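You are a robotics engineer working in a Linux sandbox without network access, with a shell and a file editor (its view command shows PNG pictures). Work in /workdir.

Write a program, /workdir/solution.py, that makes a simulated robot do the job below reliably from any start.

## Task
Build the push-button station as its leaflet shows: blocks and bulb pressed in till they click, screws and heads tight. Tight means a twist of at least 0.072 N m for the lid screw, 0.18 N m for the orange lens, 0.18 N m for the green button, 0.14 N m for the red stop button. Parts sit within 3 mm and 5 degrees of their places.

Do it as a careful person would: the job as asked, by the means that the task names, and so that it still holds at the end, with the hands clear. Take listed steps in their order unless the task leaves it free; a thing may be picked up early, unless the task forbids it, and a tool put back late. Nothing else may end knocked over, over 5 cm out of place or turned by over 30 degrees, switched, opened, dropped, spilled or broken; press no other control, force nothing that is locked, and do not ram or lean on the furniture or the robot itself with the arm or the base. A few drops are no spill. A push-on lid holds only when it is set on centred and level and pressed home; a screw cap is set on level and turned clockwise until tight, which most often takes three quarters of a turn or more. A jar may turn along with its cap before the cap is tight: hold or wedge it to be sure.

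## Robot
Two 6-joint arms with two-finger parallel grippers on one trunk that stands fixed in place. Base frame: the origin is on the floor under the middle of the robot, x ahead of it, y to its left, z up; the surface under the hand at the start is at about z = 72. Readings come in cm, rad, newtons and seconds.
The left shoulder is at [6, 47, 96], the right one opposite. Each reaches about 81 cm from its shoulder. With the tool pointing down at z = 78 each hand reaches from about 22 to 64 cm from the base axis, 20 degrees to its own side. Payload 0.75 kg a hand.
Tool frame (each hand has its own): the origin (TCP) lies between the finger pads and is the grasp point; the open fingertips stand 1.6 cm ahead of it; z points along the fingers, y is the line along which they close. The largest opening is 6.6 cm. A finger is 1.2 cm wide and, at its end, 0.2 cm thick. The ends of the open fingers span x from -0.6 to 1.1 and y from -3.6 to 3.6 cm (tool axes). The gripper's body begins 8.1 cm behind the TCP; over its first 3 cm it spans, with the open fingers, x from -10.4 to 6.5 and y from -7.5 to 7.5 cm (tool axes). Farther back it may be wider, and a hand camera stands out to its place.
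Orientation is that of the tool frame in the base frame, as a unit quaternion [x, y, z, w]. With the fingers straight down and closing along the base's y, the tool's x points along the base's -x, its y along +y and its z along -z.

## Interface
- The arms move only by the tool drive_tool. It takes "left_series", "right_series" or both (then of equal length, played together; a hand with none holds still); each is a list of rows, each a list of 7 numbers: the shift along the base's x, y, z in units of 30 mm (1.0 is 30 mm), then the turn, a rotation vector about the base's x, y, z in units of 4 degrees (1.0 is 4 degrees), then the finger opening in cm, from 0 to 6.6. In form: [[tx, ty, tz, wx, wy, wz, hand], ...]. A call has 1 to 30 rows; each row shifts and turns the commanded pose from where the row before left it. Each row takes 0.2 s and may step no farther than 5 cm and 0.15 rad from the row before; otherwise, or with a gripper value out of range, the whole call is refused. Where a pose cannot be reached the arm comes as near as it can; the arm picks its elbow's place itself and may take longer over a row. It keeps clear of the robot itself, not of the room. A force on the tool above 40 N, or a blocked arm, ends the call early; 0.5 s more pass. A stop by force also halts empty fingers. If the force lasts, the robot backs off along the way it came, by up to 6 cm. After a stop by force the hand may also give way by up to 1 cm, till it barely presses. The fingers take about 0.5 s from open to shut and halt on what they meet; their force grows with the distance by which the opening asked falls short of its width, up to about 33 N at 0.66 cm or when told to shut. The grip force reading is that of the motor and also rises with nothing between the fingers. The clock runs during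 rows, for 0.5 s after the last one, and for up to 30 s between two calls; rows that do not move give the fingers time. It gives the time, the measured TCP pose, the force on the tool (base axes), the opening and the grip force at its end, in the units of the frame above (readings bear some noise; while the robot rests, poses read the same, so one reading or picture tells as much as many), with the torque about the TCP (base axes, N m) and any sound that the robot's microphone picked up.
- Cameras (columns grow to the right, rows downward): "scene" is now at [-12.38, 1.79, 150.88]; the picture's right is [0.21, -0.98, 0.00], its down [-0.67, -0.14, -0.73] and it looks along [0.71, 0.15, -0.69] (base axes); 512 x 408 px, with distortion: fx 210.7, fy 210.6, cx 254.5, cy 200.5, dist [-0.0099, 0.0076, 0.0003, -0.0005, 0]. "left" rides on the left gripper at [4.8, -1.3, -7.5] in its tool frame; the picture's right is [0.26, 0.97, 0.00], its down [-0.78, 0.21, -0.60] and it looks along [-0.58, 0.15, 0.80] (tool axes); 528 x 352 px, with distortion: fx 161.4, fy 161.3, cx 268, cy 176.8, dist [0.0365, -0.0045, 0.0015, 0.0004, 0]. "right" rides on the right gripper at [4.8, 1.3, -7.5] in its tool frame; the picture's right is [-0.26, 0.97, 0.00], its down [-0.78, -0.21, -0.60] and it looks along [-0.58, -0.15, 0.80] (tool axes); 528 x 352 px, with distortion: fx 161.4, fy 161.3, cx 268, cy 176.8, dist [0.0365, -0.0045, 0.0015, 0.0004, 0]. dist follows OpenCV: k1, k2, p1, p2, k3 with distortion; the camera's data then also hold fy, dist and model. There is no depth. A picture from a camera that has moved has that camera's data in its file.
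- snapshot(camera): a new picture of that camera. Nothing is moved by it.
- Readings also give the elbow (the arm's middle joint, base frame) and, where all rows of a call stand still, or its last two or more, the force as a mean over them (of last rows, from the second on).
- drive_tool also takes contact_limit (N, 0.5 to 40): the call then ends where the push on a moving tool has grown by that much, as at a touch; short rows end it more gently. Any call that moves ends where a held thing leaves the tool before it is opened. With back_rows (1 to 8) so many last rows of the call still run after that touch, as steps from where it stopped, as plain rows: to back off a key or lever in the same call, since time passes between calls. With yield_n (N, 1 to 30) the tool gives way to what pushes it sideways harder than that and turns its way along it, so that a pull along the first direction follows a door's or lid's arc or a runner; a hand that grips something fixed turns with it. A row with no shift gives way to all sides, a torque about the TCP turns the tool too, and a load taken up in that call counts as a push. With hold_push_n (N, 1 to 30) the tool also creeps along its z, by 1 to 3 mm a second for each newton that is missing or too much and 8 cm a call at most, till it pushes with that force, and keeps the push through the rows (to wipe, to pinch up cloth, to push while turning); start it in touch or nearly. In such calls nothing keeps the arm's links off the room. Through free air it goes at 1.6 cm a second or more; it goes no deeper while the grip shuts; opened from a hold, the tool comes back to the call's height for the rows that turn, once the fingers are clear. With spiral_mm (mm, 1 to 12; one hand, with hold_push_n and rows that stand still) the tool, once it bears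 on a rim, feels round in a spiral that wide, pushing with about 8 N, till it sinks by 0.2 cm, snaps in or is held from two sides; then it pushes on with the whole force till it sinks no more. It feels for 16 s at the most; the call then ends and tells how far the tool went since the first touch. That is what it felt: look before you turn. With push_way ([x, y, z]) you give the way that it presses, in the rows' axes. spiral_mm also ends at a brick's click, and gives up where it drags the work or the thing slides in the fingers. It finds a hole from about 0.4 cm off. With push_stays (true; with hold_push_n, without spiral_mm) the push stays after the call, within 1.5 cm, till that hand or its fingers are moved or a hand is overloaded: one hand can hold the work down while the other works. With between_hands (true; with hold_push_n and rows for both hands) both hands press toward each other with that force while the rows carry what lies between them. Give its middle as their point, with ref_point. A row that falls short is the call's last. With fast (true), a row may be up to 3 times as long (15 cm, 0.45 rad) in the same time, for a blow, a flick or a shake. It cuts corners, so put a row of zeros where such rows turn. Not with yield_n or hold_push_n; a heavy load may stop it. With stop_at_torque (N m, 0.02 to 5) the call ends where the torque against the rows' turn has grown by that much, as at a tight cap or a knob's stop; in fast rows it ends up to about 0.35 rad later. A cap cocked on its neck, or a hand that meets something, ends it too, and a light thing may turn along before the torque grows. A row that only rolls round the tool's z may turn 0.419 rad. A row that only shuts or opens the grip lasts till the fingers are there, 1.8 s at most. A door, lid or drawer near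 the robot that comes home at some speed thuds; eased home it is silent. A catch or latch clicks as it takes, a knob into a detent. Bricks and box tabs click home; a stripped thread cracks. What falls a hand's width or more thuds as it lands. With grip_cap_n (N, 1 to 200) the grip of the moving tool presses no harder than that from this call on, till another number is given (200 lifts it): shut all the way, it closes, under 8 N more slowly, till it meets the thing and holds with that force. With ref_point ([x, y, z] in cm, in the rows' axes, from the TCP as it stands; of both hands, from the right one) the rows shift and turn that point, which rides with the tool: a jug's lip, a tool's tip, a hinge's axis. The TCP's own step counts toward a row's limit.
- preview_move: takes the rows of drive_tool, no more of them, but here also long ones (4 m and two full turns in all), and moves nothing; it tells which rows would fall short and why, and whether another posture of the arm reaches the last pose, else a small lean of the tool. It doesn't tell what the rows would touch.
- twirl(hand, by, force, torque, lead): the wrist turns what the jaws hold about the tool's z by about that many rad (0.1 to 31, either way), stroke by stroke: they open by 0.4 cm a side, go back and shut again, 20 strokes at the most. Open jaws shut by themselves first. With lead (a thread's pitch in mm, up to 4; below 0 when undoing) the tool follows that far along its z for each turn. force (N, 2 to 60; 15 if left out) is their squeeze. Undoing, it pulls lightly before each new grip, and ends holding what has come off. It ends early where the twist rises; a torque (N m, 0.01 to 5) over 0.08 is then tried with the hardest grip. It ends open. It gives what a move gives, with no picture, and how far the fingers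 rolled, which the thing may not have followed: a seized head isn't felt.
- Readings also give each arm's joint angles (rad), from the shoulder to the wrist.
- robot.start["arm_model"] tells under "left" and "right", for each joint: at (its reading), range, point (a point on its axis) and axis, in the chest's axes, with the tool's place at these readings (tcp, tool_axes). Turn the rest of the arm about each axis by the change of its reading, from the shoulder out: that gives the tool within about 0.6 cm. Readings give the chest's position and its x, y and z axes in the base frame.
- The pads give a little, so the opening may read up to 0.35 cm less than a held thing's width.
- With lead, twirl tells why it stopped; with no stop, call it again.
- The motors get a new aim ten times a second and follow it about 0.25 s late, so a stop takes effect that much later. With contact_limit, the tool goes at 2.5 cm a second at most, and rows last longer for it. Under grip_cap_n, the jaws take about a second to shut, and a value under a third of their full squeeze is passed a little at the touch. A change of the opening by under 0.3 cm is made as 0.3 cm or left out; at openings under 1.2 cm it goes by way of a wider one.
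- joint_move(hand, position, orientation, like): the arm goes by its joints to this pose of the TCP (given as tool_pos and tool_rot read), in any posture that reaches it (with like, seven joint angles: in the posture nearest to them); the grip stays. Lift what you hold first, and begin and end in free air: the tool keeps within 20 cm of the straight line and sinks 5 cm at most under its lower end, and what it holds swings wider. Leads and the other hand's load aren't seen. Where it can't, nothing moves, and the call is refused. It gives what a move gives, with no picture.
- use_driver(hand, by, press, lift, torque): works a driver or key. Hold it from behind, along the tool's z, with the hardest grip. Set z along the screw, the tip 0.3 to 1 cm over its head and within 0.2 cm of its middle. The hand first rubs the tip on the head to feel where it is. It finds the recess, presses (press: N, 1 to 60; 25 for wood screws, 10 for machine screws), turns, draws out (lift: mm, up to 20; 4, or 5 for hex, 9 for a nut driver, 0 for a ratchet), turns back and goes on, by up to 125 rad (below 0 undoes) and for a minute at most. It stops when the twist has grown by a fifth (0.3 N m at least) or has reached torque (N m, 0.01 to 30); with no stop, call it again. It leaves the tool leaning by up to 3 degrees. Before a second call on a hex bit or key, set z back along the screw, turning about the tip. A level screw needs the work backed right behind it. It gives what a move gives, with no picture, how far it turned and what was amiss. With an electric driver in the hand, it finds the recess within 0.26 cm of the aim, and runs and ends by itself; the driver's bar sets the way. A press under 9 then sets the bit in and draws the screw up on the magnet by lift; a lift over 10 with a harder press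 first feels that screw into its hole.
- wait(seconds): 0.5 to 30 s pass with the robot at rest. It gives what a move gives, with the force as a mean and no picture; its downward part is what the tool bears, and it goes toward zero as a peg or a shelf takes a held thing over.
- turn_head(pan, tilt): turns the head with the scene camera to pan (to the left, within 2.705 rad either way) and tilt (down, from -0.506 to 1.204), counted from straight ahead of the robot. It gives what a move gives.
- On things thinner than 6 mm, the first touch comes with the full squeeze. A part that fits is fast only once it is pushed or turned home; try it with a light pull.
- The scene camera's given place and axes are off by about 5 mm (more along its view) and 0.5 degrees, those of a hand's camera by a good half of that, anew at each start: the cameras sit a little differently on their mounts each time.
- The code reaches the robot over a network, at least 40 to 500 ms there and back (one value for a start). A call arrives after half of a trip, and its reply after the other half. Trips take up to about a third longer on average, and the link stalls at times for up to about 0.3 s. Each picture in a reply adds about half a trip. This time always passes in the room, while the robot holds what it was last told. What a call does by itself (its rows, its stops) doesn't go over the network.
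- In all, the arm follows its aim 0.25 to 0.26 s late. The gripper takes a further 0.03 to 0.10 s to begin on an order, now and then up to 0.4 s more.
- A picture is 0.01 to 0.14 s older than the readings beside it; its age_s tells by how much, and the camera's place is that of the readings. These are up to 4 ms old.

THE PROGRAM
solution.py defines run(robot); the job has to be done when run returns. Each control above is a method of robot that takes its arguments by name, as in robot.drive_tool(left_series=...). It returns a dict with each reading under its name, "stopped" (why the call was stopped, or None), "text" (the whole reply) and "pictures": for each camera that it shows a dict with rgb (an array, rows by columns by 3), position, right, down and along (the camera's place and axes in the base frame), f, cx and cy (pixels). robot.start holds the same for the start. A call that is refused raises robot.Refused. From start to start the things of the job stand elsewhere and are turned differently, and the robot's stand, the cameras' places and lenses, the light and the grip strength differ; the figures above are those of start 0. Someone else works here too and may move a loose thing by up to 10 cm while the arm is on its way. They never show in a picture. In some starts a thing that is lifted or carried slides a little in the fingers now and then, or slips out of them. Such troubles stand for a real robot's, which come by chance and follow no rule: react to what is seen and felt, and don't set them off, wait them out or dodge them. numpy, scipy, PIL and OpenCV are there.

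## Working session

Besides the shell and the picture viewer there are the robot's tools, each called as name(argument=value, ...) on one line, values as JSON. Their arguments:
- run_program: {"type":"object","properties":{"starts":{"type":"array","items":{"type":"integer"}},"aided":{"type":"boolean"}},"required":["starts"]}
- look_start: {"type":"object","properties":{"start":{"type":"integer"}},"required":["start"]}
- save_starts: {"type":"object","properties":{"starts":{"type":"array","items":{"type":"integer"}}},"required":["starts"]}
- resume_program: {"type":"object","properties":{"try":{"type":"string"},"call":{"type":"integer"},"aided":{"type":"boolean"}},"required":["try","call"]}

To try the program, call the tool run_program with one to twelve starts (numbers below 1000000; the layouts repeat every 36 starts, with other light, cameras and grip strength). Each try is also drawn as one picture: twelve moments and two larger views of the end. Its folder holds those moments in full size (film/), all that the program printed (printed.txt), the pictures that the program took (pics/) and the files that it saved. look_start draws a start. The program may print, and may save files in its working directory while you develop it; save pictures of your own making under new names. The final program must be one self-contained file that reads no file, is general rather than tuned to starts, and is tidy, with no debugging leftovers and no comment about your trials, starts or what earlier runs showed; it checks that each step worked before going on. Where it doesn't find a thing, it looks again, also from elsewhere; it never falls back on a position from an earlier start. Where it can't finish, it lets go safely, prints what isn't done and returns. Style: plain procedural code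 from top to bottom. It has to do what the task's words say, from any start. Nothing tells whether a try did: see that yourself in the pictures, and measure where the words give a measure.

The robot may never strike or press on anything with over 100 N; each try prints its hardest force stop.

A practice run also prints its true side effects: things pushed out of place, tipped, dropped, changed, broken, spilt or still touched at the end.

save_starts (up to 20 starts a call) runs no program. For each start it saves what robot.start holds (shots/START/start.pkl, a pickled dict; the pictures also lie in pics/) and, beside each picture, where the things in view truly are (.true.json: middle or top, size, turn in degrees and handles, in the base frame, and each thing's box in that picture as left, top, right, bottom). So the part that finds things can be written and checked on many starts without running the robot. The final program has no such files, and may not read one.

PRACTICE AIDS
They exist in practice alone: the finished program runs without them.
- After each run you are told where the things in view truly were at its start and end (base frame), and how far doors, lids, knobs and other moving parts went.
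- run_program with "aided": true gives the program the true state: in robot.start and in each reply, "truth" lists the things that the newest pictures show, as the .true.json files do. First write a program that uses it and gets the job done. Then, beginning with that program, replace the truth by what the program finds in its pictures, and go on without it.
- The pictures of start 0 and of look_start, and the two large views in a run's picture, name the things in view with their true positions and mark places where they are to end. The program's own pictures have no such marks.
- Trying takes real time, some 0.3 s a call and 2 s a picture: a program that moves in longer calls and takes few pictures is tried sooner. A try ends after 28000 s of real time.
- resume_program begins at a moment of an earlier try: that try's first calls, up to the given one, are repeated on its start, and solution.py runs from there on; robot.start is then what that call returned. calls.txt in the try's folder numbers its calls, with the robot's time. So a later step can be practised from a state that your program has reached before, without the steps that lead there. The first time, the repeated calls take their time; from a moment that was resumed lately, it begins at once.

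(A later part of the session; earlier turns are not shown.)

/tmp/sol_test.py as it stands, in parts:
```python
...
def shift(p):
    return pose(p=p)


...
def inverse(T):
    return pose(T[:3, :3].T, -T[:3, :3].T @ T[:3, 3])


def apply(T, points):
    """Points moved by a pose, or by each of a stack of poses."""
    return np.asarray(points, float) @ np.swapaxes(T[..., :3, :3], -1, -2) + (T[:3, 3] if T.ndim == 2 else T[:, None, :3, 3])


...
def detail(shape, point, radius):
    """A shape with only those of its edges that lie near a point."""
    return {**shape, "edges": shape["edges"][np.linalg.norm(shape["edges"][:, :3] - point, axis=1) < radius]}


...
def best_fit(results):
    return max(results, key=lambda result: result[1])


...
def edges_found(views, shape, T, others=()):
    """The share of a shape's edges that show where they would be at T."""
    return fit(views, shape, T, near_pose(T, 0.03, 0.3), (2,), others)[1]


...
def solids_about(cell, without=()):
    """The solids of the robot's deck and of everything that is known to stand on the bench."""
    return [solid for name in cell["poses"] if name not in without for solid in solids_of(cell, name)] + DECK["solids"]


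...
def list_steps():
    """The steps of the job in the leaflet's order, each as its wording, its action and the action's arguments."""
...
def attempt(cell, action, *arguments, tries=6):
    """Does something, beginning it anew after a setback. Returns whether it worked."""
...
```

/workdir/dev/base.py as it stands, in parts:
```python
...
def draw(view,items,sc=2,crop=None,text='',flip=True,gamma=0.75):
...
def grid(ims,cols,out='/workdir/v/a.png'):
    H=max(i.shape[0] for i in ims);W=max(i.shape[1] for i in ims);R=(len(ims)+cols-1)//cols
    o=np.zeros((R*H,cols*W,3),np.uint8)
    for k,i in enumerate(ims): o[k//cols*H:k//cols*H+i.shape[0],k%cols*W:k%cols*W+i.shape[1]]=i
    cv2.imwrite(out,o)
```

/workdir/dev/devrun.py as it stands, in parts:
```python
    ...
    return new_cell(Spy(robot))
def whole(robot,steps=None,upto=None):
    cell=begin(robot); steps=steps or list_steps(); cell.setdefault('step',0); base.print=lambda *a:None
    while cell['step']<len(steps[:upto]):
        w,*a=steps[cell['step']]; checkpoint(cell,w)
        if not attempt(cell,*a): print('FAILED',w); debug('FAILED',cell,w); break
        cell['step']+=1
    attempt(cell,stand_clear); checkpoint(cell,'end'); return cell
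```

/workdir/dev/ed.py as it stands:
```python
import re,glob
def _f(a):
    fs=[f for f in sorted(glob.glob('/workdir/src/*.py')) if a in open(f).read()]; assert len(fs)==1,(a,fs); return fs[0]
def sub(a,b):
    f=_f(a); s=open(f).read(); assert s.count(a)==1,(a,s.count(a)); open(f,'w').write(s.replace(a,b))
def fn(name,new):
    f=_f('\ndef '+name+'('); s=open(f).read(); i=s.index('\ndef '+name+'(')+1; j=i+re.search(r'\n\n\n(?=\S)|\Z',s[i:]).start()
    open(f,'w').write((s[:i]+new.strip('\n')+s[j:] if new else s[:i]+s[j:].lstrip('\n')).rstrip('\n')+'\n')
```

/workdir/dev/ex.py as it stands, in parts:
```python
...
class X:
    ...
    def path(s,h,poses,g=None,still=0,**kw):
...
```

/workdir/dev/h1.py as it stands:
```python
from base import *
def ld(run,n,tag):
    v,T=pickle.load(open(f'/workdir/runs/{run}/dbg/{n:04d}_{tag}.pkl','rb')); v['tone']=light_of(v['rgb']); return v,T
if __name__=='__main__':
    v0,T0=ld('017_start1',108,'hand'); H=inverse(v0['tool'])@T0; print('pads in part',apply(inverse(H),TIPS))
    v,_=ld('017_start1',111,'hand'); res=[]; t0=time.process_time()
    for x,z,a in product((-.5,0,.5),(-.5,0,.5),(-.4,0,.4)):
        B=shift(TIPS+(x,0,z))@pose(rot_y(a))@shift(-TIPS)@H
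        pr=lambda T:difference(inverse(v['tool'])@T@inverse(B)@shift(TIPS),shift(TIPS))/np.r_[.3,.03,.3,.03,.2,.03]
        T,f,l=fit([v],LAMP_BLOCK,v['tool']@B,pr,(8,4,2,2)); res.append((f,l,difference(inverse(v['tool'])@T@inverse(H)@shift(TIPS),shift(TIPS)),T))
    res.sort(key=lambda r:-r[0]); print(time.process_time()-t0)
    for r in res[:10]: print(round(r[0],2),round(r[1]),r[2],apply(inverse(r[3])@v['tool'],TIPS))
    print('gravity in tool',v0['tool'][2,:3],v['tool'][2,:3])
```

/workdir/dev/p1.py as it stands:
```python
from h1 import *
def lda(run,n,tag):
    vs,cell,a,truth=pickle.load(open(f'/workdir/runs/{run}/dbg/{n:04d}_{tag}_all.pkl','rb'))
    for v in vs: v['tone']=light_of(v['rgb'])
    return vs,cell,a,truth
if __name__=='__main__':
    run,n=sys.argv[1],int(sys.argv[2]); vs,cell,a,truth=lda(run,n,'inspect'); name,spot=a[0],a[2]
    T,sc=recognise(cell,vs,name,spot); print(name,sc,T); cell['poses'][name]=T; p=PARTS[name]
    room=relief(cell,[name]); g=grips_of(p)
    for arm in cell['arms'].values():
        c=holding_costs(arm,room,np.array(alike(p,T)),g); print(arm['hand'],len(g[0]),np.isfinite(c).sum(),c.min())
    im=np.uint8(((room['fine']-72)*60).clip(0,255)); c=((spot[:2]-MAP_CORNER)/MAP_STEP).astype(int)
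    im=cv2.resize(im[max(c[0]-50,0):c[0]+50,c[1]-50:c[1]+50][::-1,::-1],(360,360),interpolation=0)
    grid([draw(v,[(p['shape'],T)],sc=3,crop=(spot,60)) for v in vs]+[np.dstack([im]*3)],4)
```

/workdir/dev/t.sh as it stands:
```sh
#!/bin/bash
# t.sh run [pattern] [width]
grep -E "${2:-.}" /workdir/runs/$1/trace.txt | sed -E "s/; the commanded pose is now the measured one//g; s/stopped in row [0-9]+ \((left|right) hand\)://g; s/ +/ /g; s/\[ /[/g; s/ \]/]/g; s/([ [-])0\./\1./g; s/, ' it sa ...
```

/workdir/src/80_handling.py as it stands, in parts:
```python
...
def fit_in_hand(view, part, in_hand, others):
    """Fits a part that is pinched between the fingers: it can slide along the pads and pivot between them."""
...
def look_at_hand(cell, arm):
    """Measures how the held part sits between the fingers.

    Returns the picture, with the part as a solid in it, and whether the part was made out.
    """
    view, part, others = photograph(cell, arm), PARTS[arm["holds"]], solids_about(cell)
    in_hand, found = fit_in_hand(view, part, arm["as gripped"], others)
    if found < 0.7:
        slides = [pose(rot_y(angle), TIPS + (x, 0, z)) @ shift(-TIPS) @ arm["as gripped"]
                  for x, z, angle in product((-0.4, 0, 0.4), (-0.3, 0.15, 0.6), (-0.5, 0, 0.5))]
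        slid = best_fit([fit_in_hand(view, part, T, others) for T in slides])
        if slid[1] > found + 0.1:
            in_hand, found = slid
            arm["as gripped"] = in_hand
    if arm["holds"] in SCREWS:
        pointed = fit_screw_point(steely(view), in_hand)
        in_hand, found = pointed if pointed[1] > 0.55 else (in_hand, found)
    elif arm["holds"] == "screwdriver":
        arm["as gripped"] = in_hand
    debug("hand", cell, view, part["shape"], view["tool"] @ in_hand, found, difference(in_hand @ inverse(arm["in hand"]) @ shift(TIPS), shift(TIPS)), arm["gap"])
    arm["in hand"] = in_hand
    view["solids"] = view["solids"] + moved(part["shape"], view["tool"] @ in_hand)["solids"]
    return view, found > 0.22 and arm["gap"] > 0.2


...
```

```bash
cd /workdir/dev && python - <<'EOF'
from ed import *
sub('''    in_hand, found = fit_in_hand(view, part, arm["as gripped"], others)
    if found < 0.7:
''','''    creeps = (0, 0.35, 0.7) if arm["holds"] == "screwdriver" else (0,)
    in_hand, found = best_fit([fit_in_hand(view, part, arm["as gripped"] @ shift(k * Z), others) for k in creeps])
    if found < 0.7:
''')
EOF
cat > s8.py <<'EOF'
from h1 import *
run,lo,hi=sys.argv[1],int(sys.argv[2]),int(sys.argv[3])
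ns=[int(f.split('/')[-1][:4]) for f in sorted(glob.glob(f'/workdir/runs/{run}/dbg/*station.pkl'))]; ns=[n for n in ns if lo<=n<=hi]; z=None; ims=[]
part=PARTS['screwdriver']
for n in ns:
    v,T0=ld(run,n,'hand'); H=inverse(v['tool'])@T0
    if z: H=H@shift((H[2,3]-z)*Z)
    rs=[fit_in_hand(v,part,H@shift(k*Z),[]) for k in (0,.35,.7)]
    B,f=best_fit(rs); z=B[2,3]
    print(n,v['gap'],(inverse(v['tool'])@T0)[:3,3],[(r[0][:3,3].round(2),round(r[1],2)) for r in rs])
    T=v['tool']@B
    ims.append(draw(v,[(detail(SCREWDRIVER,0,.5),T)],sc=6,crop=(apply(T,0*Z),20),text=str(n)))
grid(ims[:36],6)
EOF
python s8.py 034_start12 780 1000
```

```text
785 3.01 [ 0.509  0.002 15.65 ] [(array([ 0.51,  0.01, 15.65]), np.float64(0.6)), (array([ 0.51,  0.01, 15.65]), np.float64(0.6)), (array([ 1.12,  0.05, 14.79]), np.float64(0.37))]
801 3.01 [ 1.407  0.064 15.589] [(array([ 1.41,  0.07, 15.59]), np.float64(0.66)), (array([ 1.41,  0.06, 15.59]), np.float64(0.66)), (array([ 2.05,  0.17, 14.8 ]), np.float64(0.4))]
844 2.99 [ 0.431  0.011 15.346] [(array([ 0.44,  0.01, 15.35]), np.float64(0.62)), (array([ 0.44,  0.01, 15.35]), np.float64(0.62)), (array([ 0.44,  0.01, 15.34]), np.float64(0.62))]
862 2.97 [ 0.312 -0.181 15.202] [(array([ 0.31, -0.19, 15.2 ]), np.float64(0.57)), (array([ 0.31, -0.19, 15.2 ]), np.float64(0.57)), (array([ 0.62, -0.14, 14.86]), np.float64(0.45))]
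879 2.97 [ 0.425  0.104 15.182] [(array([ 0.42,  0.1 , 15.18]), np.float64(0.6)), (array([ 0.42,  0.1 , 15.18]), np.float64(0.6)), (array([ 1.1 ,  0.24, 14.35]), np.float64(0.42))]
892 2.85 [ 0.209 -0.173 15.427] [(array([ 0.89, -0.  , 15.08]), np.float64(0.42)), (array([ 0.91,  0.03, 14.68]), np.float64(0.59)), (array([ 0.9 ,  0.03, 14.68]), np.float64(0.59))]
909 2.76 [-0.074 -0.642 15.375] [(array([ 0.76, -0.42, 14.34]), np.float64(0.55)), (array([ 0.76, -0.42, 14.34]), np.float64(0.55)), (array([ 0.77, -0.42, 14.34]), np.float64(0.55))]
926 2.76 [ 0.048 -0.625 15.292] [(array([ 0.83, -0.42, 14.33]), np.float64(0.62)), (array([ 0.83, -0.42, 14.33]), np.float64(0.62)), (array([ 1.22, -0.34, 13.95]), np.float64(0.51))]
941 2.76 [ 0.152 -0.677 15.477] [(array([ 1.01, -0.39, 14.32]), np.float64(0.59)), (array([ 1.01, -0.39, 14.32]), np.float64(0.59)), (array([ 1.4 , -0.33, 13.98]), np.float64(0.49))]
958 2.76 [ 0.114 -0.67  15.452] [(array([ 1.04, -0.39, 14.32]), np.float64(0.59)), (array([ 1.03, -0.39, 14.32]), np.float64(0.59)), (array([ 1.77, -0.25, 13.68]), np.float64(0.52))]
975 2.74 [ 1.079 -0.507 15.066] [(array([ 1.73, -0.34, 14.26]), np.float64(0.58)), (array([ 1.73, -0.34, 14.26]), np.float64(0.56)), (array([ 2.56, -0.2 , 13.56]), np.float64(0.51))]
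```

```bash
cd /workdir/dev && python - <<'EOF'
s=open('devrun.py').read()
s=s.replace("def whole(robot,steps=None,upto=None):","def whole(robot,steps=None,upto=None,tries=3):").replace("if not attempt(cell,*a): print","if not attempt(cell,*a,tries=tries): print").replace("attempt(cell,stand_clear);","attempt(cell,stand_clear,tries=2);")
open('devrun.py','w').write(s)
EOF
cat > /workdir/solution.py <<'EOF'
import sys; sys.path.insert(0,'/workdir/dev')
from devrun import *
def run(robot):
    whole(robot,list_steps()[4:12])
EOF
python -c "
from base import *
print([s[0] for s in list_steps()[4:12]])"; rm -rf /tmp/src_035; cp -r ../src /tmp/src_035
```

```text
['fit the lid', "clear the case's way", 'pull the case near', 'slide the case to the right', 'fit the right screw', 'fit the left screw', 'tighten the screws', 'put the screwdriver back']
```

run_program(starts=[12,9,15,17,22,29], aided=true)

```text
start 12: the program ran to its end; ended at 1420 s after 627 calls; force stops 0; side effects: none; picture: runs/035_start12/film.png
truly, at the start (base frame, cm): station lid middle [43.8, -5.0, 74.8], turned -90.0 degrees; white legend plate middle [60.6, 25.0, 73.3], turned -90.0 degrees; black legend plate middle [39.8, 21.6, 73.3], turned -86.0 degrees; red legend plate middle [60.6, 36.4, 72.4], turned -11.0 degrees; white lamp block middle [44.5, 8.2, 73.8], turned 46.0 degrees; green switch block middle [70.2, 22.1, 73.3], turned 20.0 degrees; red switch block middle [67.0, 26.2, 73.8], turned -6.0 degrees; pilot bulb middle [38.2, 12.9, 73.5], turned -26.0 degrees; lid screw middle [52.3, -21.8, 74.9], turned -90.0 degrees; orange lens middle [37.6, -36.1, 74.2], turned 63.0 degrees; green button middle [36.4, -23.6, 73.8], turned -60.0 degrees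; red stop button middle [35.0, -15.8, 74.3], turned -27.0 degrees; button kit board middle [51.3, -5.0, 73.6], turned -90.0 degrees; station case middle [55.3, -5.0, 74.8], turned -90.0 degrees; red screwdriver middle [60.3, -29.5, 74.4], turned 90.0 degrees
truly, at the end (base frame, cm): station lid middle [55.3, -5.0, 78.3], turned -90.0 degrees; white legend plate middle [60.6, 25.0, 73.3], turned -90.0 degrees; black legend plate middle [39.8, 21.6, 73.3], turned -86.0 degrees; red legend plate middle [60.6, 36.4, 72.4], turned -11.0 degrees; white lamp block middle [41.9, -0.8, 73.8], turned 56.0 degrees; green switch block middle [70.2, 22.1, 73.3], turned 20.0 degrees; red switch block middle [67.0, 26.2, 73.8], turned -6.0 degrees; pilot bulb middle [38.3, 12.8, 73.5], turned -66.0 degrees; lid screw middle [52.3, -21.8, 74.9], turned -90.0 degrees; lid screw middle [52.3, -26.2, 74.9], turned -90.0 degrees; orange lens middle [37.6, -36.1, 74.2], turned 63.0 degrees; green button middle [48.2, -48.7, 72.9], turned -104.0 degrees; red stop button middle [49.2, -36.7, 74.3], turned -63.0 degrees; red screwdriver middle [60.3, -29.5, 74.4], turned 90.0 degrees
FAILED clear the case's way

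start 9: the program ran to its end; ended at 2170 s after 1168 calls; force stops 0; side effects: none; picture: runs/035_start9/film.png
truly, at the start (base frame, cm): station lid middle [33.4, 1.3, 74.8], turned -85.0 degrees; white legend plate middle [45.5, 43.1, 73.1], turned -166.0 degrees; black legend plate middle [27.8, 28.2, 73.3], turned -12.0 degrees; red legend plate middle [42.6, 35.5, 73.3], turned -90.0 degrees; white lamp block middle [34.1, 15.8, 73.8], turned -73.0 degrees; green switch block middle [59.8, 34.4, 73.3], turned 0.0 degrees; red switch block middle [56.5, 14.6, 73.8], turned 4.0 degrees; pilot bulb middle [26.5, 1.7, 73.5], turned 20.0 degrees; lid screw middle [42.3, -11.8, 74.9], turned -90.0 degrees; lid screw middle [42.3, -16.2, 74.9], turned -90.0 degrees; orange lens middle [25.9, -9.7, 74.2], turned 83.0 degrees; green button middle [26.4, -19.1, 73.8], turned -26.0 degrees; red stop button middle [33.8, -12.0, 74.3], turned -90.0 degrees; station case middle [45.3, 5.0, 74.8], turned -90.0 degrees; button kit board middle [41.3, 5.0, 73.6], turned -90.0 degrees; red screwdriver middle [50.3, -19.5, 74.4], turned 90.0 degrees
truly, at the end (base frame, cm): station lid middle [33.5, -9.4, 78.3], turned -88.0 degrees; white legend plate middle [45.5, 43.1, 73.1], turned -166.0 degrees; black legend plate middle [27.8, 28.1, 73.3], turned -12.0 degrees; red legend plate middle [42.6, 35.4, 73.3], turned -90.0 degrees; white lamp block middle [23.9, 14.4, 73.5], turned -180.0 degrees; green switch block middle [59.9, 34.3, 73.3], turned 0.0 degrees; red switch block middle [56.5, 14.5, 73.8], turned 1.0 degrees; pilot bulb middle [26.5, 1.6, 73.5], turned 20.0 degrees; lid screw middle [33.7, -17.3, 77.7], turned -150.0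 degrees; lid screw middle [33.3, -1.7, 77.7], turned -90.0 degrees; orange lens middle [38.1, -39.0, 73.3], turned 97.0 degrees; green button middle [35.0, -27.7, 73.8], turned 3.0 degrees; red stop button middle [41.1, -28.1, 74.3], turned -102.0 degrees; red screwdriver middle [50.4, -19.8, 74.4], turned 89.0 degrees

start 15: the program ran to its end; ended at 1899 s after 977 calls; force stops 0; side effects: none; picture: runs/035_start15/film.png
truly, at the start (base frame, cm): station lid middle [37.6, 6.8, 74.8], turned -110.0 degrees; white legend plate middle [55.6, 35.0, 73.3], turned -90.0 degrees; black legend plate middle [40.4, 43.4, 73.0], turned 5.0 degrees; red legend plate middle [47.6, 35.5, 73.3], turned -90.0 degrees; white lamp block middle [34.3, 27.8, 73.8], turned 76.0 degrees; green switch block middle [60.1, 12.1, 73.8], turned 165.0 degrees; red switch block middle [59.4, 21.4, 73.8], turned 85.0 degrees; pilot bulb middle [40.3, 18.8, 73.5], turned -45.0 degrees; lid screw middle [47.3, -11.8, 74.9], turned -90.0 degrees; lid screw middle [47.3, -16.2, 74.9], turned -90.0 degrees; orange lens middle [32.6, -5.7, 74.2], turned 70.0 degrees; green button middle [39.9, -6.0, 73.8], turned 151.0 degrees; red stop button middle [32.5, -19.1, 74.3], turned -16.0 degrees; button kit board middle [46.3, 5.0, 73.6], turned -90.0 degrees; station case middle [50.3, 5.0, 74.8], turned -90.0 degrees; red screwdriver middle [55.3, -19.5, 74.4], turned 90.0 degrees
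truly, at the end (base frame, cm): station lid middle [37.6, -12.5, 78.3], turned -89.0 degrees; white legend plate middle [55.5, 34.4, 73.3], turned -90.0 degrees; black legend plate middle [41.0, 44.0, 72.5], turned -11.0 degrees; red legend plate middle [47.5, 34.9, 73.3], turned -90.0 degrees; white lamp block middle [34.2, 27.2, 73.8], turned 91.0 degrees; green switch block middle [60.0, 11.6, 73.8], turned -177.0 degrees; red switch block middle [59.3, 20.8, 73.8], turned 139.0 degrees; pilot bulb middle [40.0, 18.3, 73.5], turned 136.0 degrees; lid screw middle [37.7, -20.3, 77.7], turned -119.0 degrees; lid screw middle [37.6, -4.7, 77.7], turned -90.0 degrees; orange lens middle [47.2, -29.2, 74.2], turned 25.0 degrees; green button middle [43.3, -30.2, 73.8], turned 136.0 degrees; red stop button middle [43.1, -38.7, 73.4], turned -45.0 degrees; red screwdriver middle [55.4, -20.1, 74.4], turned 91.0 degrees; station case middle [37.6, -12.5, 74.8], turned -89.0 degrees

start 17: the program ran to its end; ended at 1128 s after 727 calls; force stops 0; side effects: none; picture: runs/035_start17/film.png
truly, at the start (base frame, cm): station lid middle [33.8, -5.0, 74.8], turned -90.0 degrees; white legend plate middle [40.8, 36.0, 72.4], turned -14.0 degrees; black legend plate middle [29.4, 7.7, 73.3], turned -61.0 degrees; red legend plate middle [55.6, 36.4, 72.4], turned -17.0 degrees; white lamp block middle [26.1, 2.3, 73.8], turned -87.0 degrees; green switch block middle [56.3, 15.3, 73.8], turned 18.0 degrees; red switch block middle [59.1, 5.2, 73.5], turned 0.0 degrees; pilot bulb middle [46.1, 8.6, 73.5], turned -45.0 degrees; lid screw middle [42.3, -21.8, 74.9], turned -90.0 degrees; lid screw middle [42.3, -26.2, 74.9], turned -90.0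 degrees; orange lens middle [27.1, -39.1, 74.2], turned 180.0 degrees; green button middle [25.2, -19.5, 73.8], turned 171.0 degrees; red stop button middle [27.3, -31.6, 74.3], turned 133.0 degrees; red screwdriver middle [50.3, -29.5, 74.4], turned 90.0 degrees; station case middle [45.3, -5.0, 74.8], turned -90.0 degrees; button kit board middle [41.3, -5.0, 73.6], turned -90.0 degrees
truly, at the end (base frame, cm): station lid middle [33.6, -8.6, 78.3], turned -89.0 degrees; white legend plate middle [40.8, 36.0, 72.4], turned -14.0 degrees; black legend plate middle [39.9, 19.4, 73.3], turned -14.0 degrees; red legend plate middle [55.6, 36.4, 72.4], turned -17.0 degrees; white lamp block middle [26.0, 2.2, 73.8], turned -108.0 degrees; green switch block middle [56.3, 15.2, 73.8], turned 24.0 degrees; red switch block middle [59.2, 5.2, 73.5], turned 0.0 degrees; lid screw middle [35.6, -26.5, 73.2], turned 11.0 degrees; orange lens middle [27.1, -39.1, 74.2], turned 180.0 degrees; green button middle [39.4, -33.5, 73.8], turned 155.0 degrees; red stop button middle [27.3, -31.6, 74.3], turned 133.0 degrees; red screwdriver middle [50.3, -29.5, 74.4], turned 90.0 degrees
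FAILED fit the left screw

start 22: the program ran to its end; ended at 1327 s after 734 calls; force stops 0; side effects: none; picture: runs/035_start22/film.png
truly, at the start (base frame, cm): station lid middle [38.8, 0.0, 74.8], turned -90.0 degrees; white legend plate middle [55.3, 37.4, 73.3], turned -173.0 degrees; black legend plate middle [31.8, 7.6, 73.3], turned -150.0 degrees; red legend plate middle [49.6, 39.2, 72.9], turned -8.0 degrees; white lamp block middle [46.1, 14.5, 73.8], turned 141.0 degrees; green switch block middle [61.4, 27.2, 73.8], turned 72.0 degrees; red switch block middle [60.1, 13.9, 73.8], turned 49.0 degrees; pilot bulb middle [40.9, 26.3, 73.5], turned -16.0 degrees; lid screw middle [47.3, -16.8, 74.9], turned -90.0 degrees; lid screw middle [47.3, -21.2, 74.9], turned -90.0 degrees; orange lens middle [33.5, -36.3, 74.2], turned -142.0 degrees; green button middle [34.6, -23.2, 73.8], turned 110.0 degrees; red stop button middle [31.7, -10.5, 74.3], turned 180.0 degrees; button kit board middle [46.3, 0.0, 73.6], turned -90.0 degrees; station case middle [50.3, 0.0, 74.8], turned -90.0 degrees; red screwdriver middle [55.3, -24.5, 74.4], turned 90.0 degrees
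truly, at the end (base frame, cm): station lid middle [37.8, -12.5, 78.3], turned -89.0 degrees; white legend plate middle [55.3, 37.5, 73.2], turned -174.0 degrees; black legend plate middle [44.3, 24.5, 73.3], turned -120.0 degrees; red legend plate middle [49.6, 39.2, 72.9], turned -8.0 degrees; white lamp block middle [46.0, 14.0, 73.8], turned 152.0 degrees; green switch block middle [61.2, 26.7, 73.8], turned 125.0 degrees; red switch block middle [60.0, 13.4, 73.8], turned 104.0 degrees; pilot bulb middle [41.0, 25.9, 73.5], turned 6.0 degrees; lid screw middle [37.9, -20.3, 78.0], turned -87.0 degrees; orange lens middle [33.5, -36.9, 74.2], turned -142.0 degrees; green button middle [43.3, -43.9, 72.9], turned 76.0 degrees; red stop button middle [45.3, -32.6, 74.3], turned 150.0 degrees; red screwdriver middle [48.9, -26.2, 74.2], turned 91.0 degrees; station case middle [37.8, -12.5, 74.8], turned -89.0 degrees
FAILED tighten the screws

start 29: the program ran to its end; ended at 1373 s after 802 calls; force stops 0; side effects: none; picture: runs/035_start29/film.png
truly, at the start (base frame, cm): station lid middle [33.8, -5.0, 74.8], turned -90.0 degrees; white legend plate middle [50.6, 25.0, 73.3], turned -90.0 degrees; black legend plate middle [36.7, 8.0, 73.3], turned -172.0 degrees; red legend plate middle [42.6, 25.5, 73.3], turned -90.0 degrees; white lamp block middle [31.3, 21.1, 73.8], turned 50.0 degrees; green switch block middle [58.9, 20.6, 73.6], turned 15.0 degrees; red switch block middle [55.7, 31.3, 73.8], turned 92.0 degrees; pilot bulb middle [42.3, 9.4, 73.5], turned -20.0 degrees; lid screw middle [42.3, -21.8, 74.9], turned -90.0 degrees; lid screw middle [42.3, -26.2, 74.9], turned -90.0 degrees; orange lens middle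 [28.3, -36.2, 74.2], turned -42.0 degrees; green button middle [36.2, -43.0, 73.4], turned 44.0 degrees; red stop button middle [30.8, -23.2, 74.3], turned -7.0 degrees; station case middle [45.3, -5.0, 74.8], turned -90.0 degrees; button kit board middle [41.3, -5.0, 73.6], turned -90.0 degrees; red screwdriver middle [50.3, -29.5, 74.4], turned 90.0 degrees
truly, at the end (base frame, cm): station lid middle [33.4, -8.4, 78.3], turned -90.0 degrees; white legend plate middle [50.6, 25.0, 73.3], turned -90.0 degrees; black legend plate middle [50.1, 42.2, 72.5], turned -105.0 degrees; red legend plate middle [42.6, 25.5, 73.3], turned -90.0 degrees; white lamp block middle [31.3, 21.1, 73.8], turned 62.0 degrees; green switch block middle [59.0, 20.6, 73.5], turned 14.0 degrees; red switch block middle [55.7, 31.3, 73.8], turned 100.0 degrees; pilot bulb middle [42.3, 9.3, 73.5], turned -20.0 degrees; lid screw middle [33.3, -25.7, 73.2], turned -74.0 degrees; orange lens middle [28.3, -36.2, 74.2], turned -42.0 degrees; green button middle [36.2, -43.1, 73.4], turned 43.0 degrees; red stop button middle [33.5, -37.0, 74.3], turned -27.0 degrees; red screwdriver middle [50.3, -29.5, 74.4], turned 90.0 degrees
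FAILED fit the left screw
```

```bash
cd /workdir; for s in 12 17 22 29 9 15; do echo == $s; dev/t.sh 035_start$s "SETBACK|FAILED|CHECKPOINT" 130; done
```

```text
== 12
[0 0s] CHECKPOINT fit the lid cpu 1 real 0
[105 226s] CHECKPOINT clear the case's way cpu 27 real 215
[292 630s] SETBACK the white plate was not found
[428 947s] SETBACK there is no way to take the white plate to its place
[624 1407s] SETBACK there is no way to take the white plate to its place
[624 1407s] FAILED clear the case's way
[627 1419s] CHECKPOINT end cpu 138 real 999
== 17
[0 0s] CHECKPOINT fit the lid cpu 1 real 0
[107 197s] CHECKPOINT clear the case's way cpu 28 real 192
[226 402s] CHECKPOINT pull the case near cpu 39 real 356
[251 437s] CHECKPOINT slide the case to the right cpu 40 real 421
[277 470s] CHECKPOINT fit the right screw cpu 41 real 464
[333 542s] SETBACK the right screw does not sit in its place
[656 1000s] CHECKPOINT fit the left screw cpu 81 real 1064
[717 1112s] SETBACK the right arm stopped: out of reach
[719 1114s] SETBACK the right arm stopped: out of reach
[721 1116s] SETBACK the right arm stopped: out of reach
[721 1116s] FAILED fit the left screw
[723 1118s] SETBACK the right arm stopped: out of reach
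[727 1128s] CHECKPOINT end cpu 84 real 1144
== 22
[0 0s] CHECKPOINT fit the lid cpu 1 real 0
[156 299s] CHECKPOINT clear the case's way cpu 26 real 351
[298 548s] CHECKPOINT pull the case near cpu 40 real 540
[324 585s] CHECKPOINT slide the case to the right cpu 41 real 592
[350 622s] CHECKPOINT fit the right screw cpu 41 real 653
[397 688s] CHECKPOINT fit the left screw cpu 45 real 712
[457 797s] SETBACK the right arm stopped: out of reach
[576 1007s] CHECKPOINT tighten the screws cpu 66 real 941
[594 1043s] SETBACK the right arm stopped: the held thing left the tool
[662 1181s] SETBACK the screwdriver is out of reach
[731 1319s] SETBACK the screwdriver is out of reach
[731 1319s] FAILED tighten the screws
[734 1326s] CHECKPOINT end cpu 98 real 1164
== 29
[0 0s] CHECKPOINT fit the lid cpu 1 real 0
[109 230s] CHECKPOINT clear the case's way cpu 30 real 217
[225 449s] CHECKPOINT pull the case near cpu 39 real 379
[251 492s] CHECKPOINT slide the case to the right cpu 40 real 445
[277 531s] CHECKPOINT fit the right screw cpu 41 real 485
[582 931s] SETBACK the right screw did not go in
[710 1166s] CHECKPOINT fit the left screw cpu 79 real 1263
[716 1181s] SETBACK there is no way to take the left screw to its place
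[724 1200s] SETBACK there is no way to take the left screw to its place
[799 1364s] SETBACK there is no way to take the left screw to its place
[799 1364s] FAILED fit the left screw
[802 1373s] CHECKPOINT end cpu 94 real 1398
== 9
[0 0s] CHECKPOINT fit the lid cpu 1 real 0
[106 210s] CHECKPOINT clear the case's way cpu 27 real 186
[246 462s] CHECKPOINT pull the case near cpu 40 real 368
[276 510s] CHECKPOINT slide the case to the right cpu 41 real 436
[300 542s] CHECKPOINT fit the right screw cpu 41 real 490
[379 660s] CHECKPOINT fit the left screw cpu 47 real 604
[447 759s] CHECKPOINT tighten the screws cpu 51 real 711
[815 1521s] SETBACK the left screw did not get tight
[1159 2148s] CHECKPOINT put the screwdriver back cpu 111 real 2615
[1168 2169s] CHECKPOINT end cpu 112 real 2628
== 15
[0 0s] CHECKPOINT fit the lid cpu 1 real 0
[115 244s] CHECKPOINT clear the case's way cpu 30 real 223
[256 504s] CHECKPOINT pull the case near cpu 40 real 427
[281 546s] CHECKPOINT slide the case to the right cpu 41 real 489
[306 588s] CHECKPOINT fit the right screw cpu 41 real 564
[361 670s] CHECKPOINT fit the left screw cpu 45 real 652
[411 752s] CHECKPOINT tighten the screws cpu 49 real 721
[744 1481s] SETBACK the left screw did not get tight
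[968 1876s] CHECKPOINT put the screwdriver back cpu 98 real 2279
[977 1899s] CHECKPOINT end cpu 99 real 2292
```

```bash
cd /workdir && dev/t.sh 035_start17 "^\[(2[89]|3[0-9]|4[0-9])[0-9] " 150 | head -90
```

```text
[284 486s] inspect right screw .531 [42.052 -22.284 74.903]
[284 486s] PLAN right screw right True .33 .86 [-.001 .001 -1.] [. . -1.]
[286 489s] hover .729 [.071 -.024 -.007 . . .]
[292 497s] grip .78 .86 [-.118 -.041 -.105 .002 -.008 .002]
[294 498s] hand .978 [.063 -.014 .074 -.016 -.105 .001] .78
[296 501s] hand .922 [-.03 -.011 -.053 -.004 -.02 .] .78
[296 501s] station .658 [.055 -.053 .092 -.005 -.008 -.004]
[298 503s] hand .932 [.004 .004 -.032 -.008 .023 .001] .78
[298 503s] station .649 [.052 .072 .034 -.001 -.009 .001]
[301 511s] aligned right screw 0 [-.045 .035 3.892 . -.003 -.]
[305 514s] lower .524 [-.049 -.011 3.096 . -.002 -.] [. .3 .]
[315 521s] stirred .44 [-.023 -.005 .44] [-.7 -.9 6.9]
[316 522s] stirred .44 [-.023 -.005 .44] [-.5 -.2 7.1]
[317 523s] stirred .44 [-.023 -.005 .44] [1. 1.9 6.3]
[320 525s] stirred .45 [-.089 -.097 .45] [-1.1 -1.3 5.]
[321 526s] stirred .46 [-.097 -.106 .46] [-.7 -.4 4.2]
[324 528s] stirred .465 [-.095 -.141 .465] [-1.9 -1.9 6.8]
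[325 529s] stirred .443 [.028 -.015 .443] [-2.3 -2.7 4.4]
[333 542s] station .811 [-.111 .012 .036 .004 -.001 .01]
[333 542s] station .912 [-.052 .017 .038 .005 -.004 .01]
[333 542s] station .831 [-.044 .023 .026 .001 -.005 .005]
[333 542s] check right screw .528 [-.039 .069 .081 -.005 .01 .]
[333 542s] SETBACK the right screw does not sit in its place
[341 558s] inspect right screw 0 [33.489 -16.797 77.691]
[402 673s] survey .735
[408 694s] inspect right screw .532 [42.12 -26.799 74.912]
[408 694s] PLAN right screw right True .33 .86 [-.001 -.001 -1.] [. . -1.]
[410 698s] hover .641 [.028 .028 -.005 -. . -.]
[416 706s] grip .78 .86 [-.051 -.061 -.087 .001 -.006 .002]
[418 707s] hand .937 [-.012 -.019 .014 -.01 -.076 -.] .78
[420 710s] hand .81 [.033 .02 .01 .001 -.034 -.001] .78
[420 710s] station .637 [.087 -.029 .066 .005 -.009 -.006]
[422 713s] hand .767 [-.005 -.024 -.031 .024 .009 .004] .78
[422 713s] station .657 [-.052 -.045 -.111 .001 -.007 -.001]
[430 731s] aligned right screw 0 [-.008 -.027 3.75 .003 -.004 -.002]
[431 732s] lower -.005 [.036 -.003 3.625 .004 -.005 -.003] [.2 .4 6.2]
[434 735s] hand .812 [.031 -.03 .021 -.016 .103 -.] .78
[434 735s] station .71 [.039 .088 .047 .005 -.009 -.001]
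[436 738s] hand .722 [.022 .007 -.005 -.017 .056 -.001] .78
[436 738s] station .871 [-.009 .022 .03 .004 -.005 .007]
[443 754s] aligned right screw 1 [.049 .059 3.984 .016 -.017 .]
[443 754s] lower -.364 [.049 .059 3.984 .016 -.017 .] [. . 12.1]
[446 757s] hand .936 [-.267 -.046 .128 -.005 -.048 -.002] .78
[446 757s] station .875 [-.014 -.025 -.025 .003 -.004 .]
[449 762s] hand .676 [.008 -.004 .005 -.017 .003 .001] .78
[449 762s] station .91 [-.003 .026 .035 .004 -.005 .]
[451 768s] aligned right screw 2 [-.067 .051 3.769 .006 -.004 .001]
[452 768s] lower -.13 [-.052 .067 3.75 .006 -.004 -.] [-.9 -.1 5.5]
[455 771s] hand .942 [-.583 -.11 .647 -.005 -.138 .016] .78
[457 774s] hand .579 [-.047 -.028 -.034 -.013 .029 .001] .78
[457 774s] station .663 [-.035 -.033 .044 .006 -.005 .005]
[460 779s] hand .689 [.004 .015 -.003 .003 .016 -.002] .78
[460 779s] station .845 [.023 .024 .04 .007 -.005 -.002]
[462 784s] aligned right screw 3 [-. -.074 3.856 .004 -.005 .003]
[465 786s] lower .361 [.009 -.067 3.259 .004 -.004 .003] [.5 .1 .4]
[468 789s] stirred 2.875 [.208 .198 2.875] [1.6 2.2 11.9]
[469 789s] stirred 2.767 [-.166 -.243 2.767] [1.5 1.8 9.5]
[471 791s] stirred 2.756 [-.285 -.376 2.756] [.5 -.5 4.2]
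[472 792s] stirred 2.744 [-.167 -.281 2.744] [-3.6 -3. 6.9]
[474 793s] stirred 2.785 [-.131 -.241 2.785] [-2.3 -3.8 7.4]
[475 794s] stirred 2.805 [.065 -.037 2.805] [-2.5 -3.2 4.4]
[478 796s] stirred 2.808 [.172 .212 2.808] [-1.3 -2.7 6.3]
[481 799s] hand .942 [.052 -.051 .009 .001 .015 .01] .78
[481 799s] station .766 [-.019 -.028 .052 .006 -.002 -.]
[484 805s] hand .592 [-.043 .036 -.038 .018 .026 -.008] .78
[484 805s] station .858 [.025 .048 .022 .006 -.004 -.002]
[486 810s] aligned right screw 4 [.062 .069 3.836 .003 -.004 .005]
[489 812s] lower .384 [-.002 .011 3.236 .002 -.003 .004] [.3 . 1.2]
[492 815s] stirred 2.826 [.234 .303 2.826] [1.7 2.5 10.]
[493 815s] stirred 2.69 [-.301 -.184 2.69] [.6 .5 9.4]
[499 820s] stirred 2.037 [-.356 -.255 2.037] [-.4 -1.3 5.4]
```

```bash
cd /workdir/dev && for s in 17 22 29 9 15; do echo == $s; ./t.sh 035_start$s "check .* screw" 150; done; cat > s9.py <<'EOF'
from p1 import *
ims=[]
for run in sys.argv[1:]:
  for f in sorted(glob.glob(f'/workdir/runs/{run}/dbg/*check_all.pkl')):
    n=int(f.split('/')[-1][:4]); vs,cell,a,truth=lda(run,n,'check')
    if a[0] not in SCREWS: continue
    v,T=ld(run,n,'check'); others=solids_about(cell,[a[0]])
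    st=edges_found([*map(steely,vs)],SCREW,T,others)
    print(run,n,a[0],round(a[1],2),a[2][:3],round(st,2))
    for v in vs: ims.append(draw(v,[],sc=6,crop=(apply(T,3.8*Z),13),text=f'{run[-2:]} {n}'))
grid(ims,9)
EOF
python s9.py 035_start17 035_start22 035_start29 035_start9 035_start15 034_start9
```

```text
== 17
[333 542s] check right screw .528 [-.039 .069 .081 -.005 .01 .]
[656 1000s] check right screw .613 [.006 -.03 .187 .003 -.008 -.001]
== 22
[397 688s] check right screw .641 [-.072 .015 .198 .003 .004 .01]
[576 1007s] check left screw .642 [-.04 .083 .169 .013 .001 -.]
== 29
[710 1166s] check right screw .643 [-.044 .01 .199 .006 .001 -.001]
== 9
[379 660s] check right screw .577 [.097 -.014 .654 .017 .011 .004]
[447 759s] check left screw .691 [.041 .019 .18 . -.005 .002]
[1153 2135s] check right screw .779 [-.038 .004 -.051 .006 -.004 -.]
[1159 2148s] check left screw .757 [-.014 .016 -.064 .004 .009 .]
== 15
[361 670s] check right screw .609 [.093 .072 .71 .019 .015 .004]
[411 752s] check left screw .704 [-.014 .042 .201 .008 .005 .003]
[962 1862s] check right screw .888 [.022 .021 -.037 -.002 .004 .]
[968 1876s] check left screw .763 [.019 -.016 .019 -.005 .004 -.]
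035_start17 333 right screw 0.53 [-0.039  0.069  0.081] 0.08
035_start17 656 right screw 0.61 [ 0.006 -0.03   0.187] 0.37
035_start22 397 right screw 0.64 [-0.072  0.015  0.198] 0.38
035_start22 576 left screw 0.64 [-0.04   0.083  0.169] 0.36
035_start29 710 right screw 0.64 [-0.044  0.01   0.199] 0.39
035_start9 379 right screw 0.58 [ 0.097 -0.014  0.654] 0.4
035_start9 447 left screw 0.69 [0.041 0.019 0.18 ] 0.36
035_start9 1153 right screw 0.78 [-0.038  0.004 -0.051] 0.77
035_start9 1159 left screw 0.76 [-0.014  0.016 -0.064] 0.64
035_start15 361 right screw 0.61 [0.093 0.072 0.71 ] 0.34
035_start15 411 left screw 0.7 [-0.014  0.042  0.201] 0.35
035_start15 962 right screw 0.89 [ 0.022  0.021 -0.037] 0.62
035_start15 968 left screw 0.76 [ 0.019 -0.016  0.019] 0.4
034_start9 678 right screw 0.34 [0.045 0.058 0.188] 0.0
034_start9 718 left screw 0.59 [-0.016  0.096  0.677] 0.37
```

View /workdir/v/a.png

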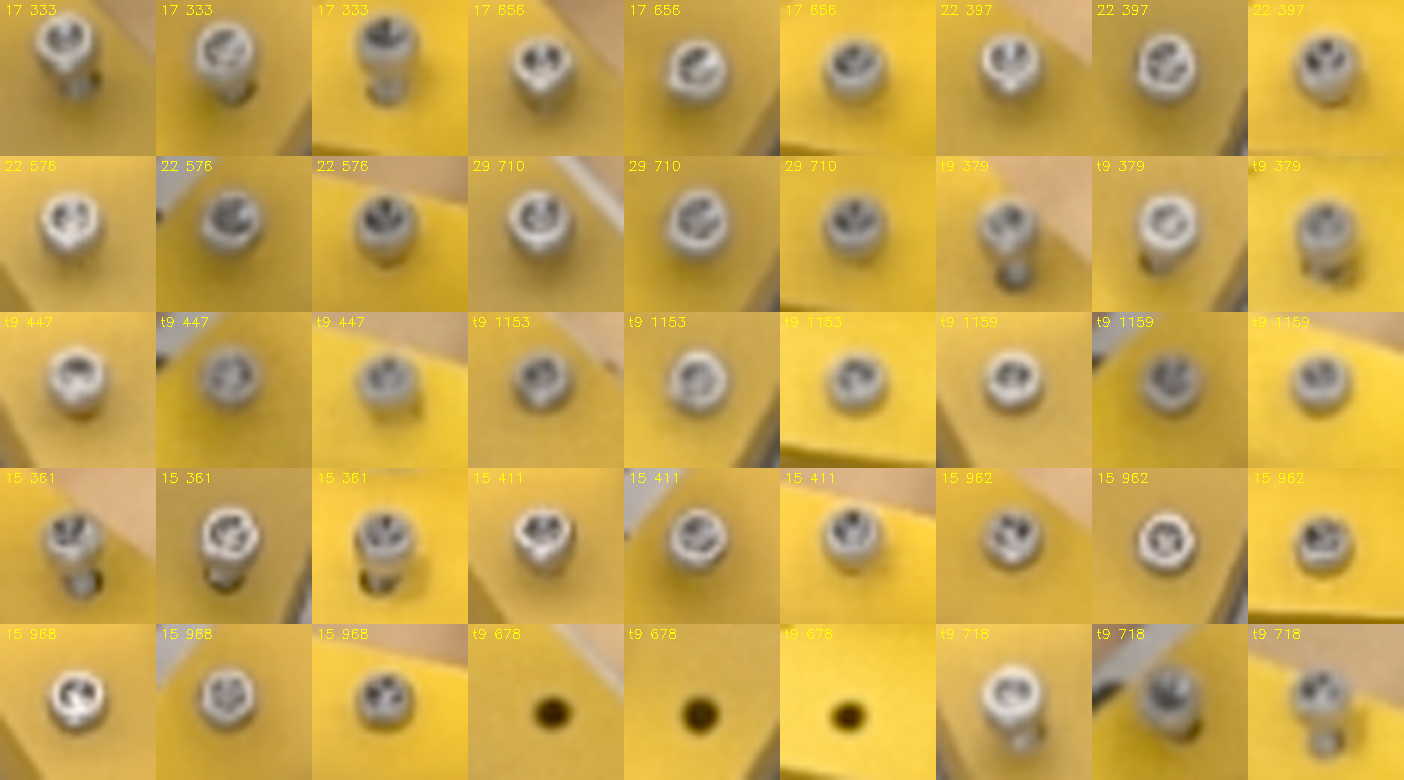

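```bash
cd /workdir && dev/t.sh 035_start17 "^\[(6[5-9]|7[0-9])[0-9] " 190 | head -30; echo; dev/t.sh 035_start22 "^\[(4[0-9]|5[0-9])[0-9] " 190 | head -70
```

```text
[656 1000s] station .796 [-.078 -.021 .024 -.003 .002 .002]
[656 1000s] station .888 [-.05 -.012 .008 -.005 .002 .004]
[656 1000s] station .815 [.025 .023 .056 -.002 -.004 .]
[656 1000s] check right screw .613 [.006 -.03 .187 .003 -.008 -.001]
[656 1000s] CHECKPOINT fit the left screw cpu 81 real 1064
[663 1018s] inspect left screw .156 [69.837 24.711 72.34]
[717 1112s] ["right hand out of reach, approached as far as the arm can: row 18 (row 18: the arm can't take that pose from this posture; short by .6 cm and .052 rad)"]
[717 1112s] SETBACK the right arm stopped: out of reach
[719 1114s] ["right hand out of reach, approached as far as the arm can: row 1 (row 1: the arm can't take that pose from this posture; short by .3 cm and .0 rad)"]
[719 1114s] SETBACK the right arm stopped: out of reach
[721 1116s] ["right hand out of reach, approached as far as the arm can: row 2 (row 2: the arm can't take that pose from this posture; short by .5 cm and .0 rad)"]
[721 1116s] SETBACK the right arm stopped: out of reach
[721 1116s] FAILED fit the left screw
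[723 1118s] ["right hand out of reach, approached as far as the arm can: row 2 (row 2: the arm can't take that pose from this posture; short by .5 cm and .0 rad)"]
[723 1118s] SETBACK the right arm stopped: out of reach
[727 1128s] CHECKPOINT end cpu 84 real 1144

[403 701s] inspect left screw .211 [47.006 -21.183 74.887]
[457 797s] ["right hand out of reach, approached as far as the arm can: row 22 (row 22: the arm can't take that pose from this posture; short by 1.0 cm and .052 rad)"]
[457 797s] SETBACK the right arm stopped: out of reach
[466 811s] inspect left screw .185 [47.006 -21.183 74.887]
[527 925s] survey .762
[533 949s] inspect left screw .541 [46.939 -21.688 74.845]
[533 949s] PLAN left screw right True .33 .86 [-.002 -. -1.] [. . -1.]
[535 952s] hover .517 [-.026 .016 -.002 -. -. .]
[540 958s] grip .78 .86 [.073 .051 .002 -. -. -.002]
[542 960s] hand .981 [-.096 -.038 .026 .008 -.062 -.003] .78
[544 963s] hand .869 [.068 .037 -.05 -. -.04 .005] .78
[544 963s] station .83 [.033 -.017 -.009 -.001 -. .003]
[548 971s] hand .917 [-.008 -.017 -.013 -.004 .01 -.001] .78
[548 971s] station .811 [-.05 .011 -.005 -.003 .003 -.001]
[553 983s] aligned left screw 0 [.036 -.018 3.808 .004 . .001]
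[557 986s] lower .424 [.024 .005 3.196 .006 -.001 .] [-.1 .5 .9]
[568 994s] stirred .039 [.008 .031 .039] [1.1 .5 4.4]
[576 1007s] station .867 [-.034 -.021 -.003 .001 -.001 -.]
[576 1007s] station .893 [.002 -.003 -.054 .001 -. .]
[576 1007s] station .81 [-.041 .024 -.025 .005 .003 -.]
[576 1007s] check left screw .642 [-.04 .083 .169 .013 .001 -.]
[576 1007s] CHECKPOINT tighten the screws cpu 66 real 941
[582 1020s] inspect screwdriver .384 [55.14 -24.926 73.966]
[582 1020s] drivergrip 1.041 .867
[585 1030s] hover .764 [.009 -.057 -.015 -.006 .001 -.003]
[591 1038s] grip 3.25 3.27 [.092 -.008 -.05 .004 -.008 .001]
[593 1040s] hand .576 [-.041 -.071 .133 .005 .013 .009] 3.25
[593 1040s] slant [-. .871 .] [-.772 -.004 -.636] [13.418 .004 11.306] 3.25
[594 1043s] the held thing left the tool [' the held thing left the tool']
[594 1043s] SETBACK the right arm stopped: the held thing left the tool
```

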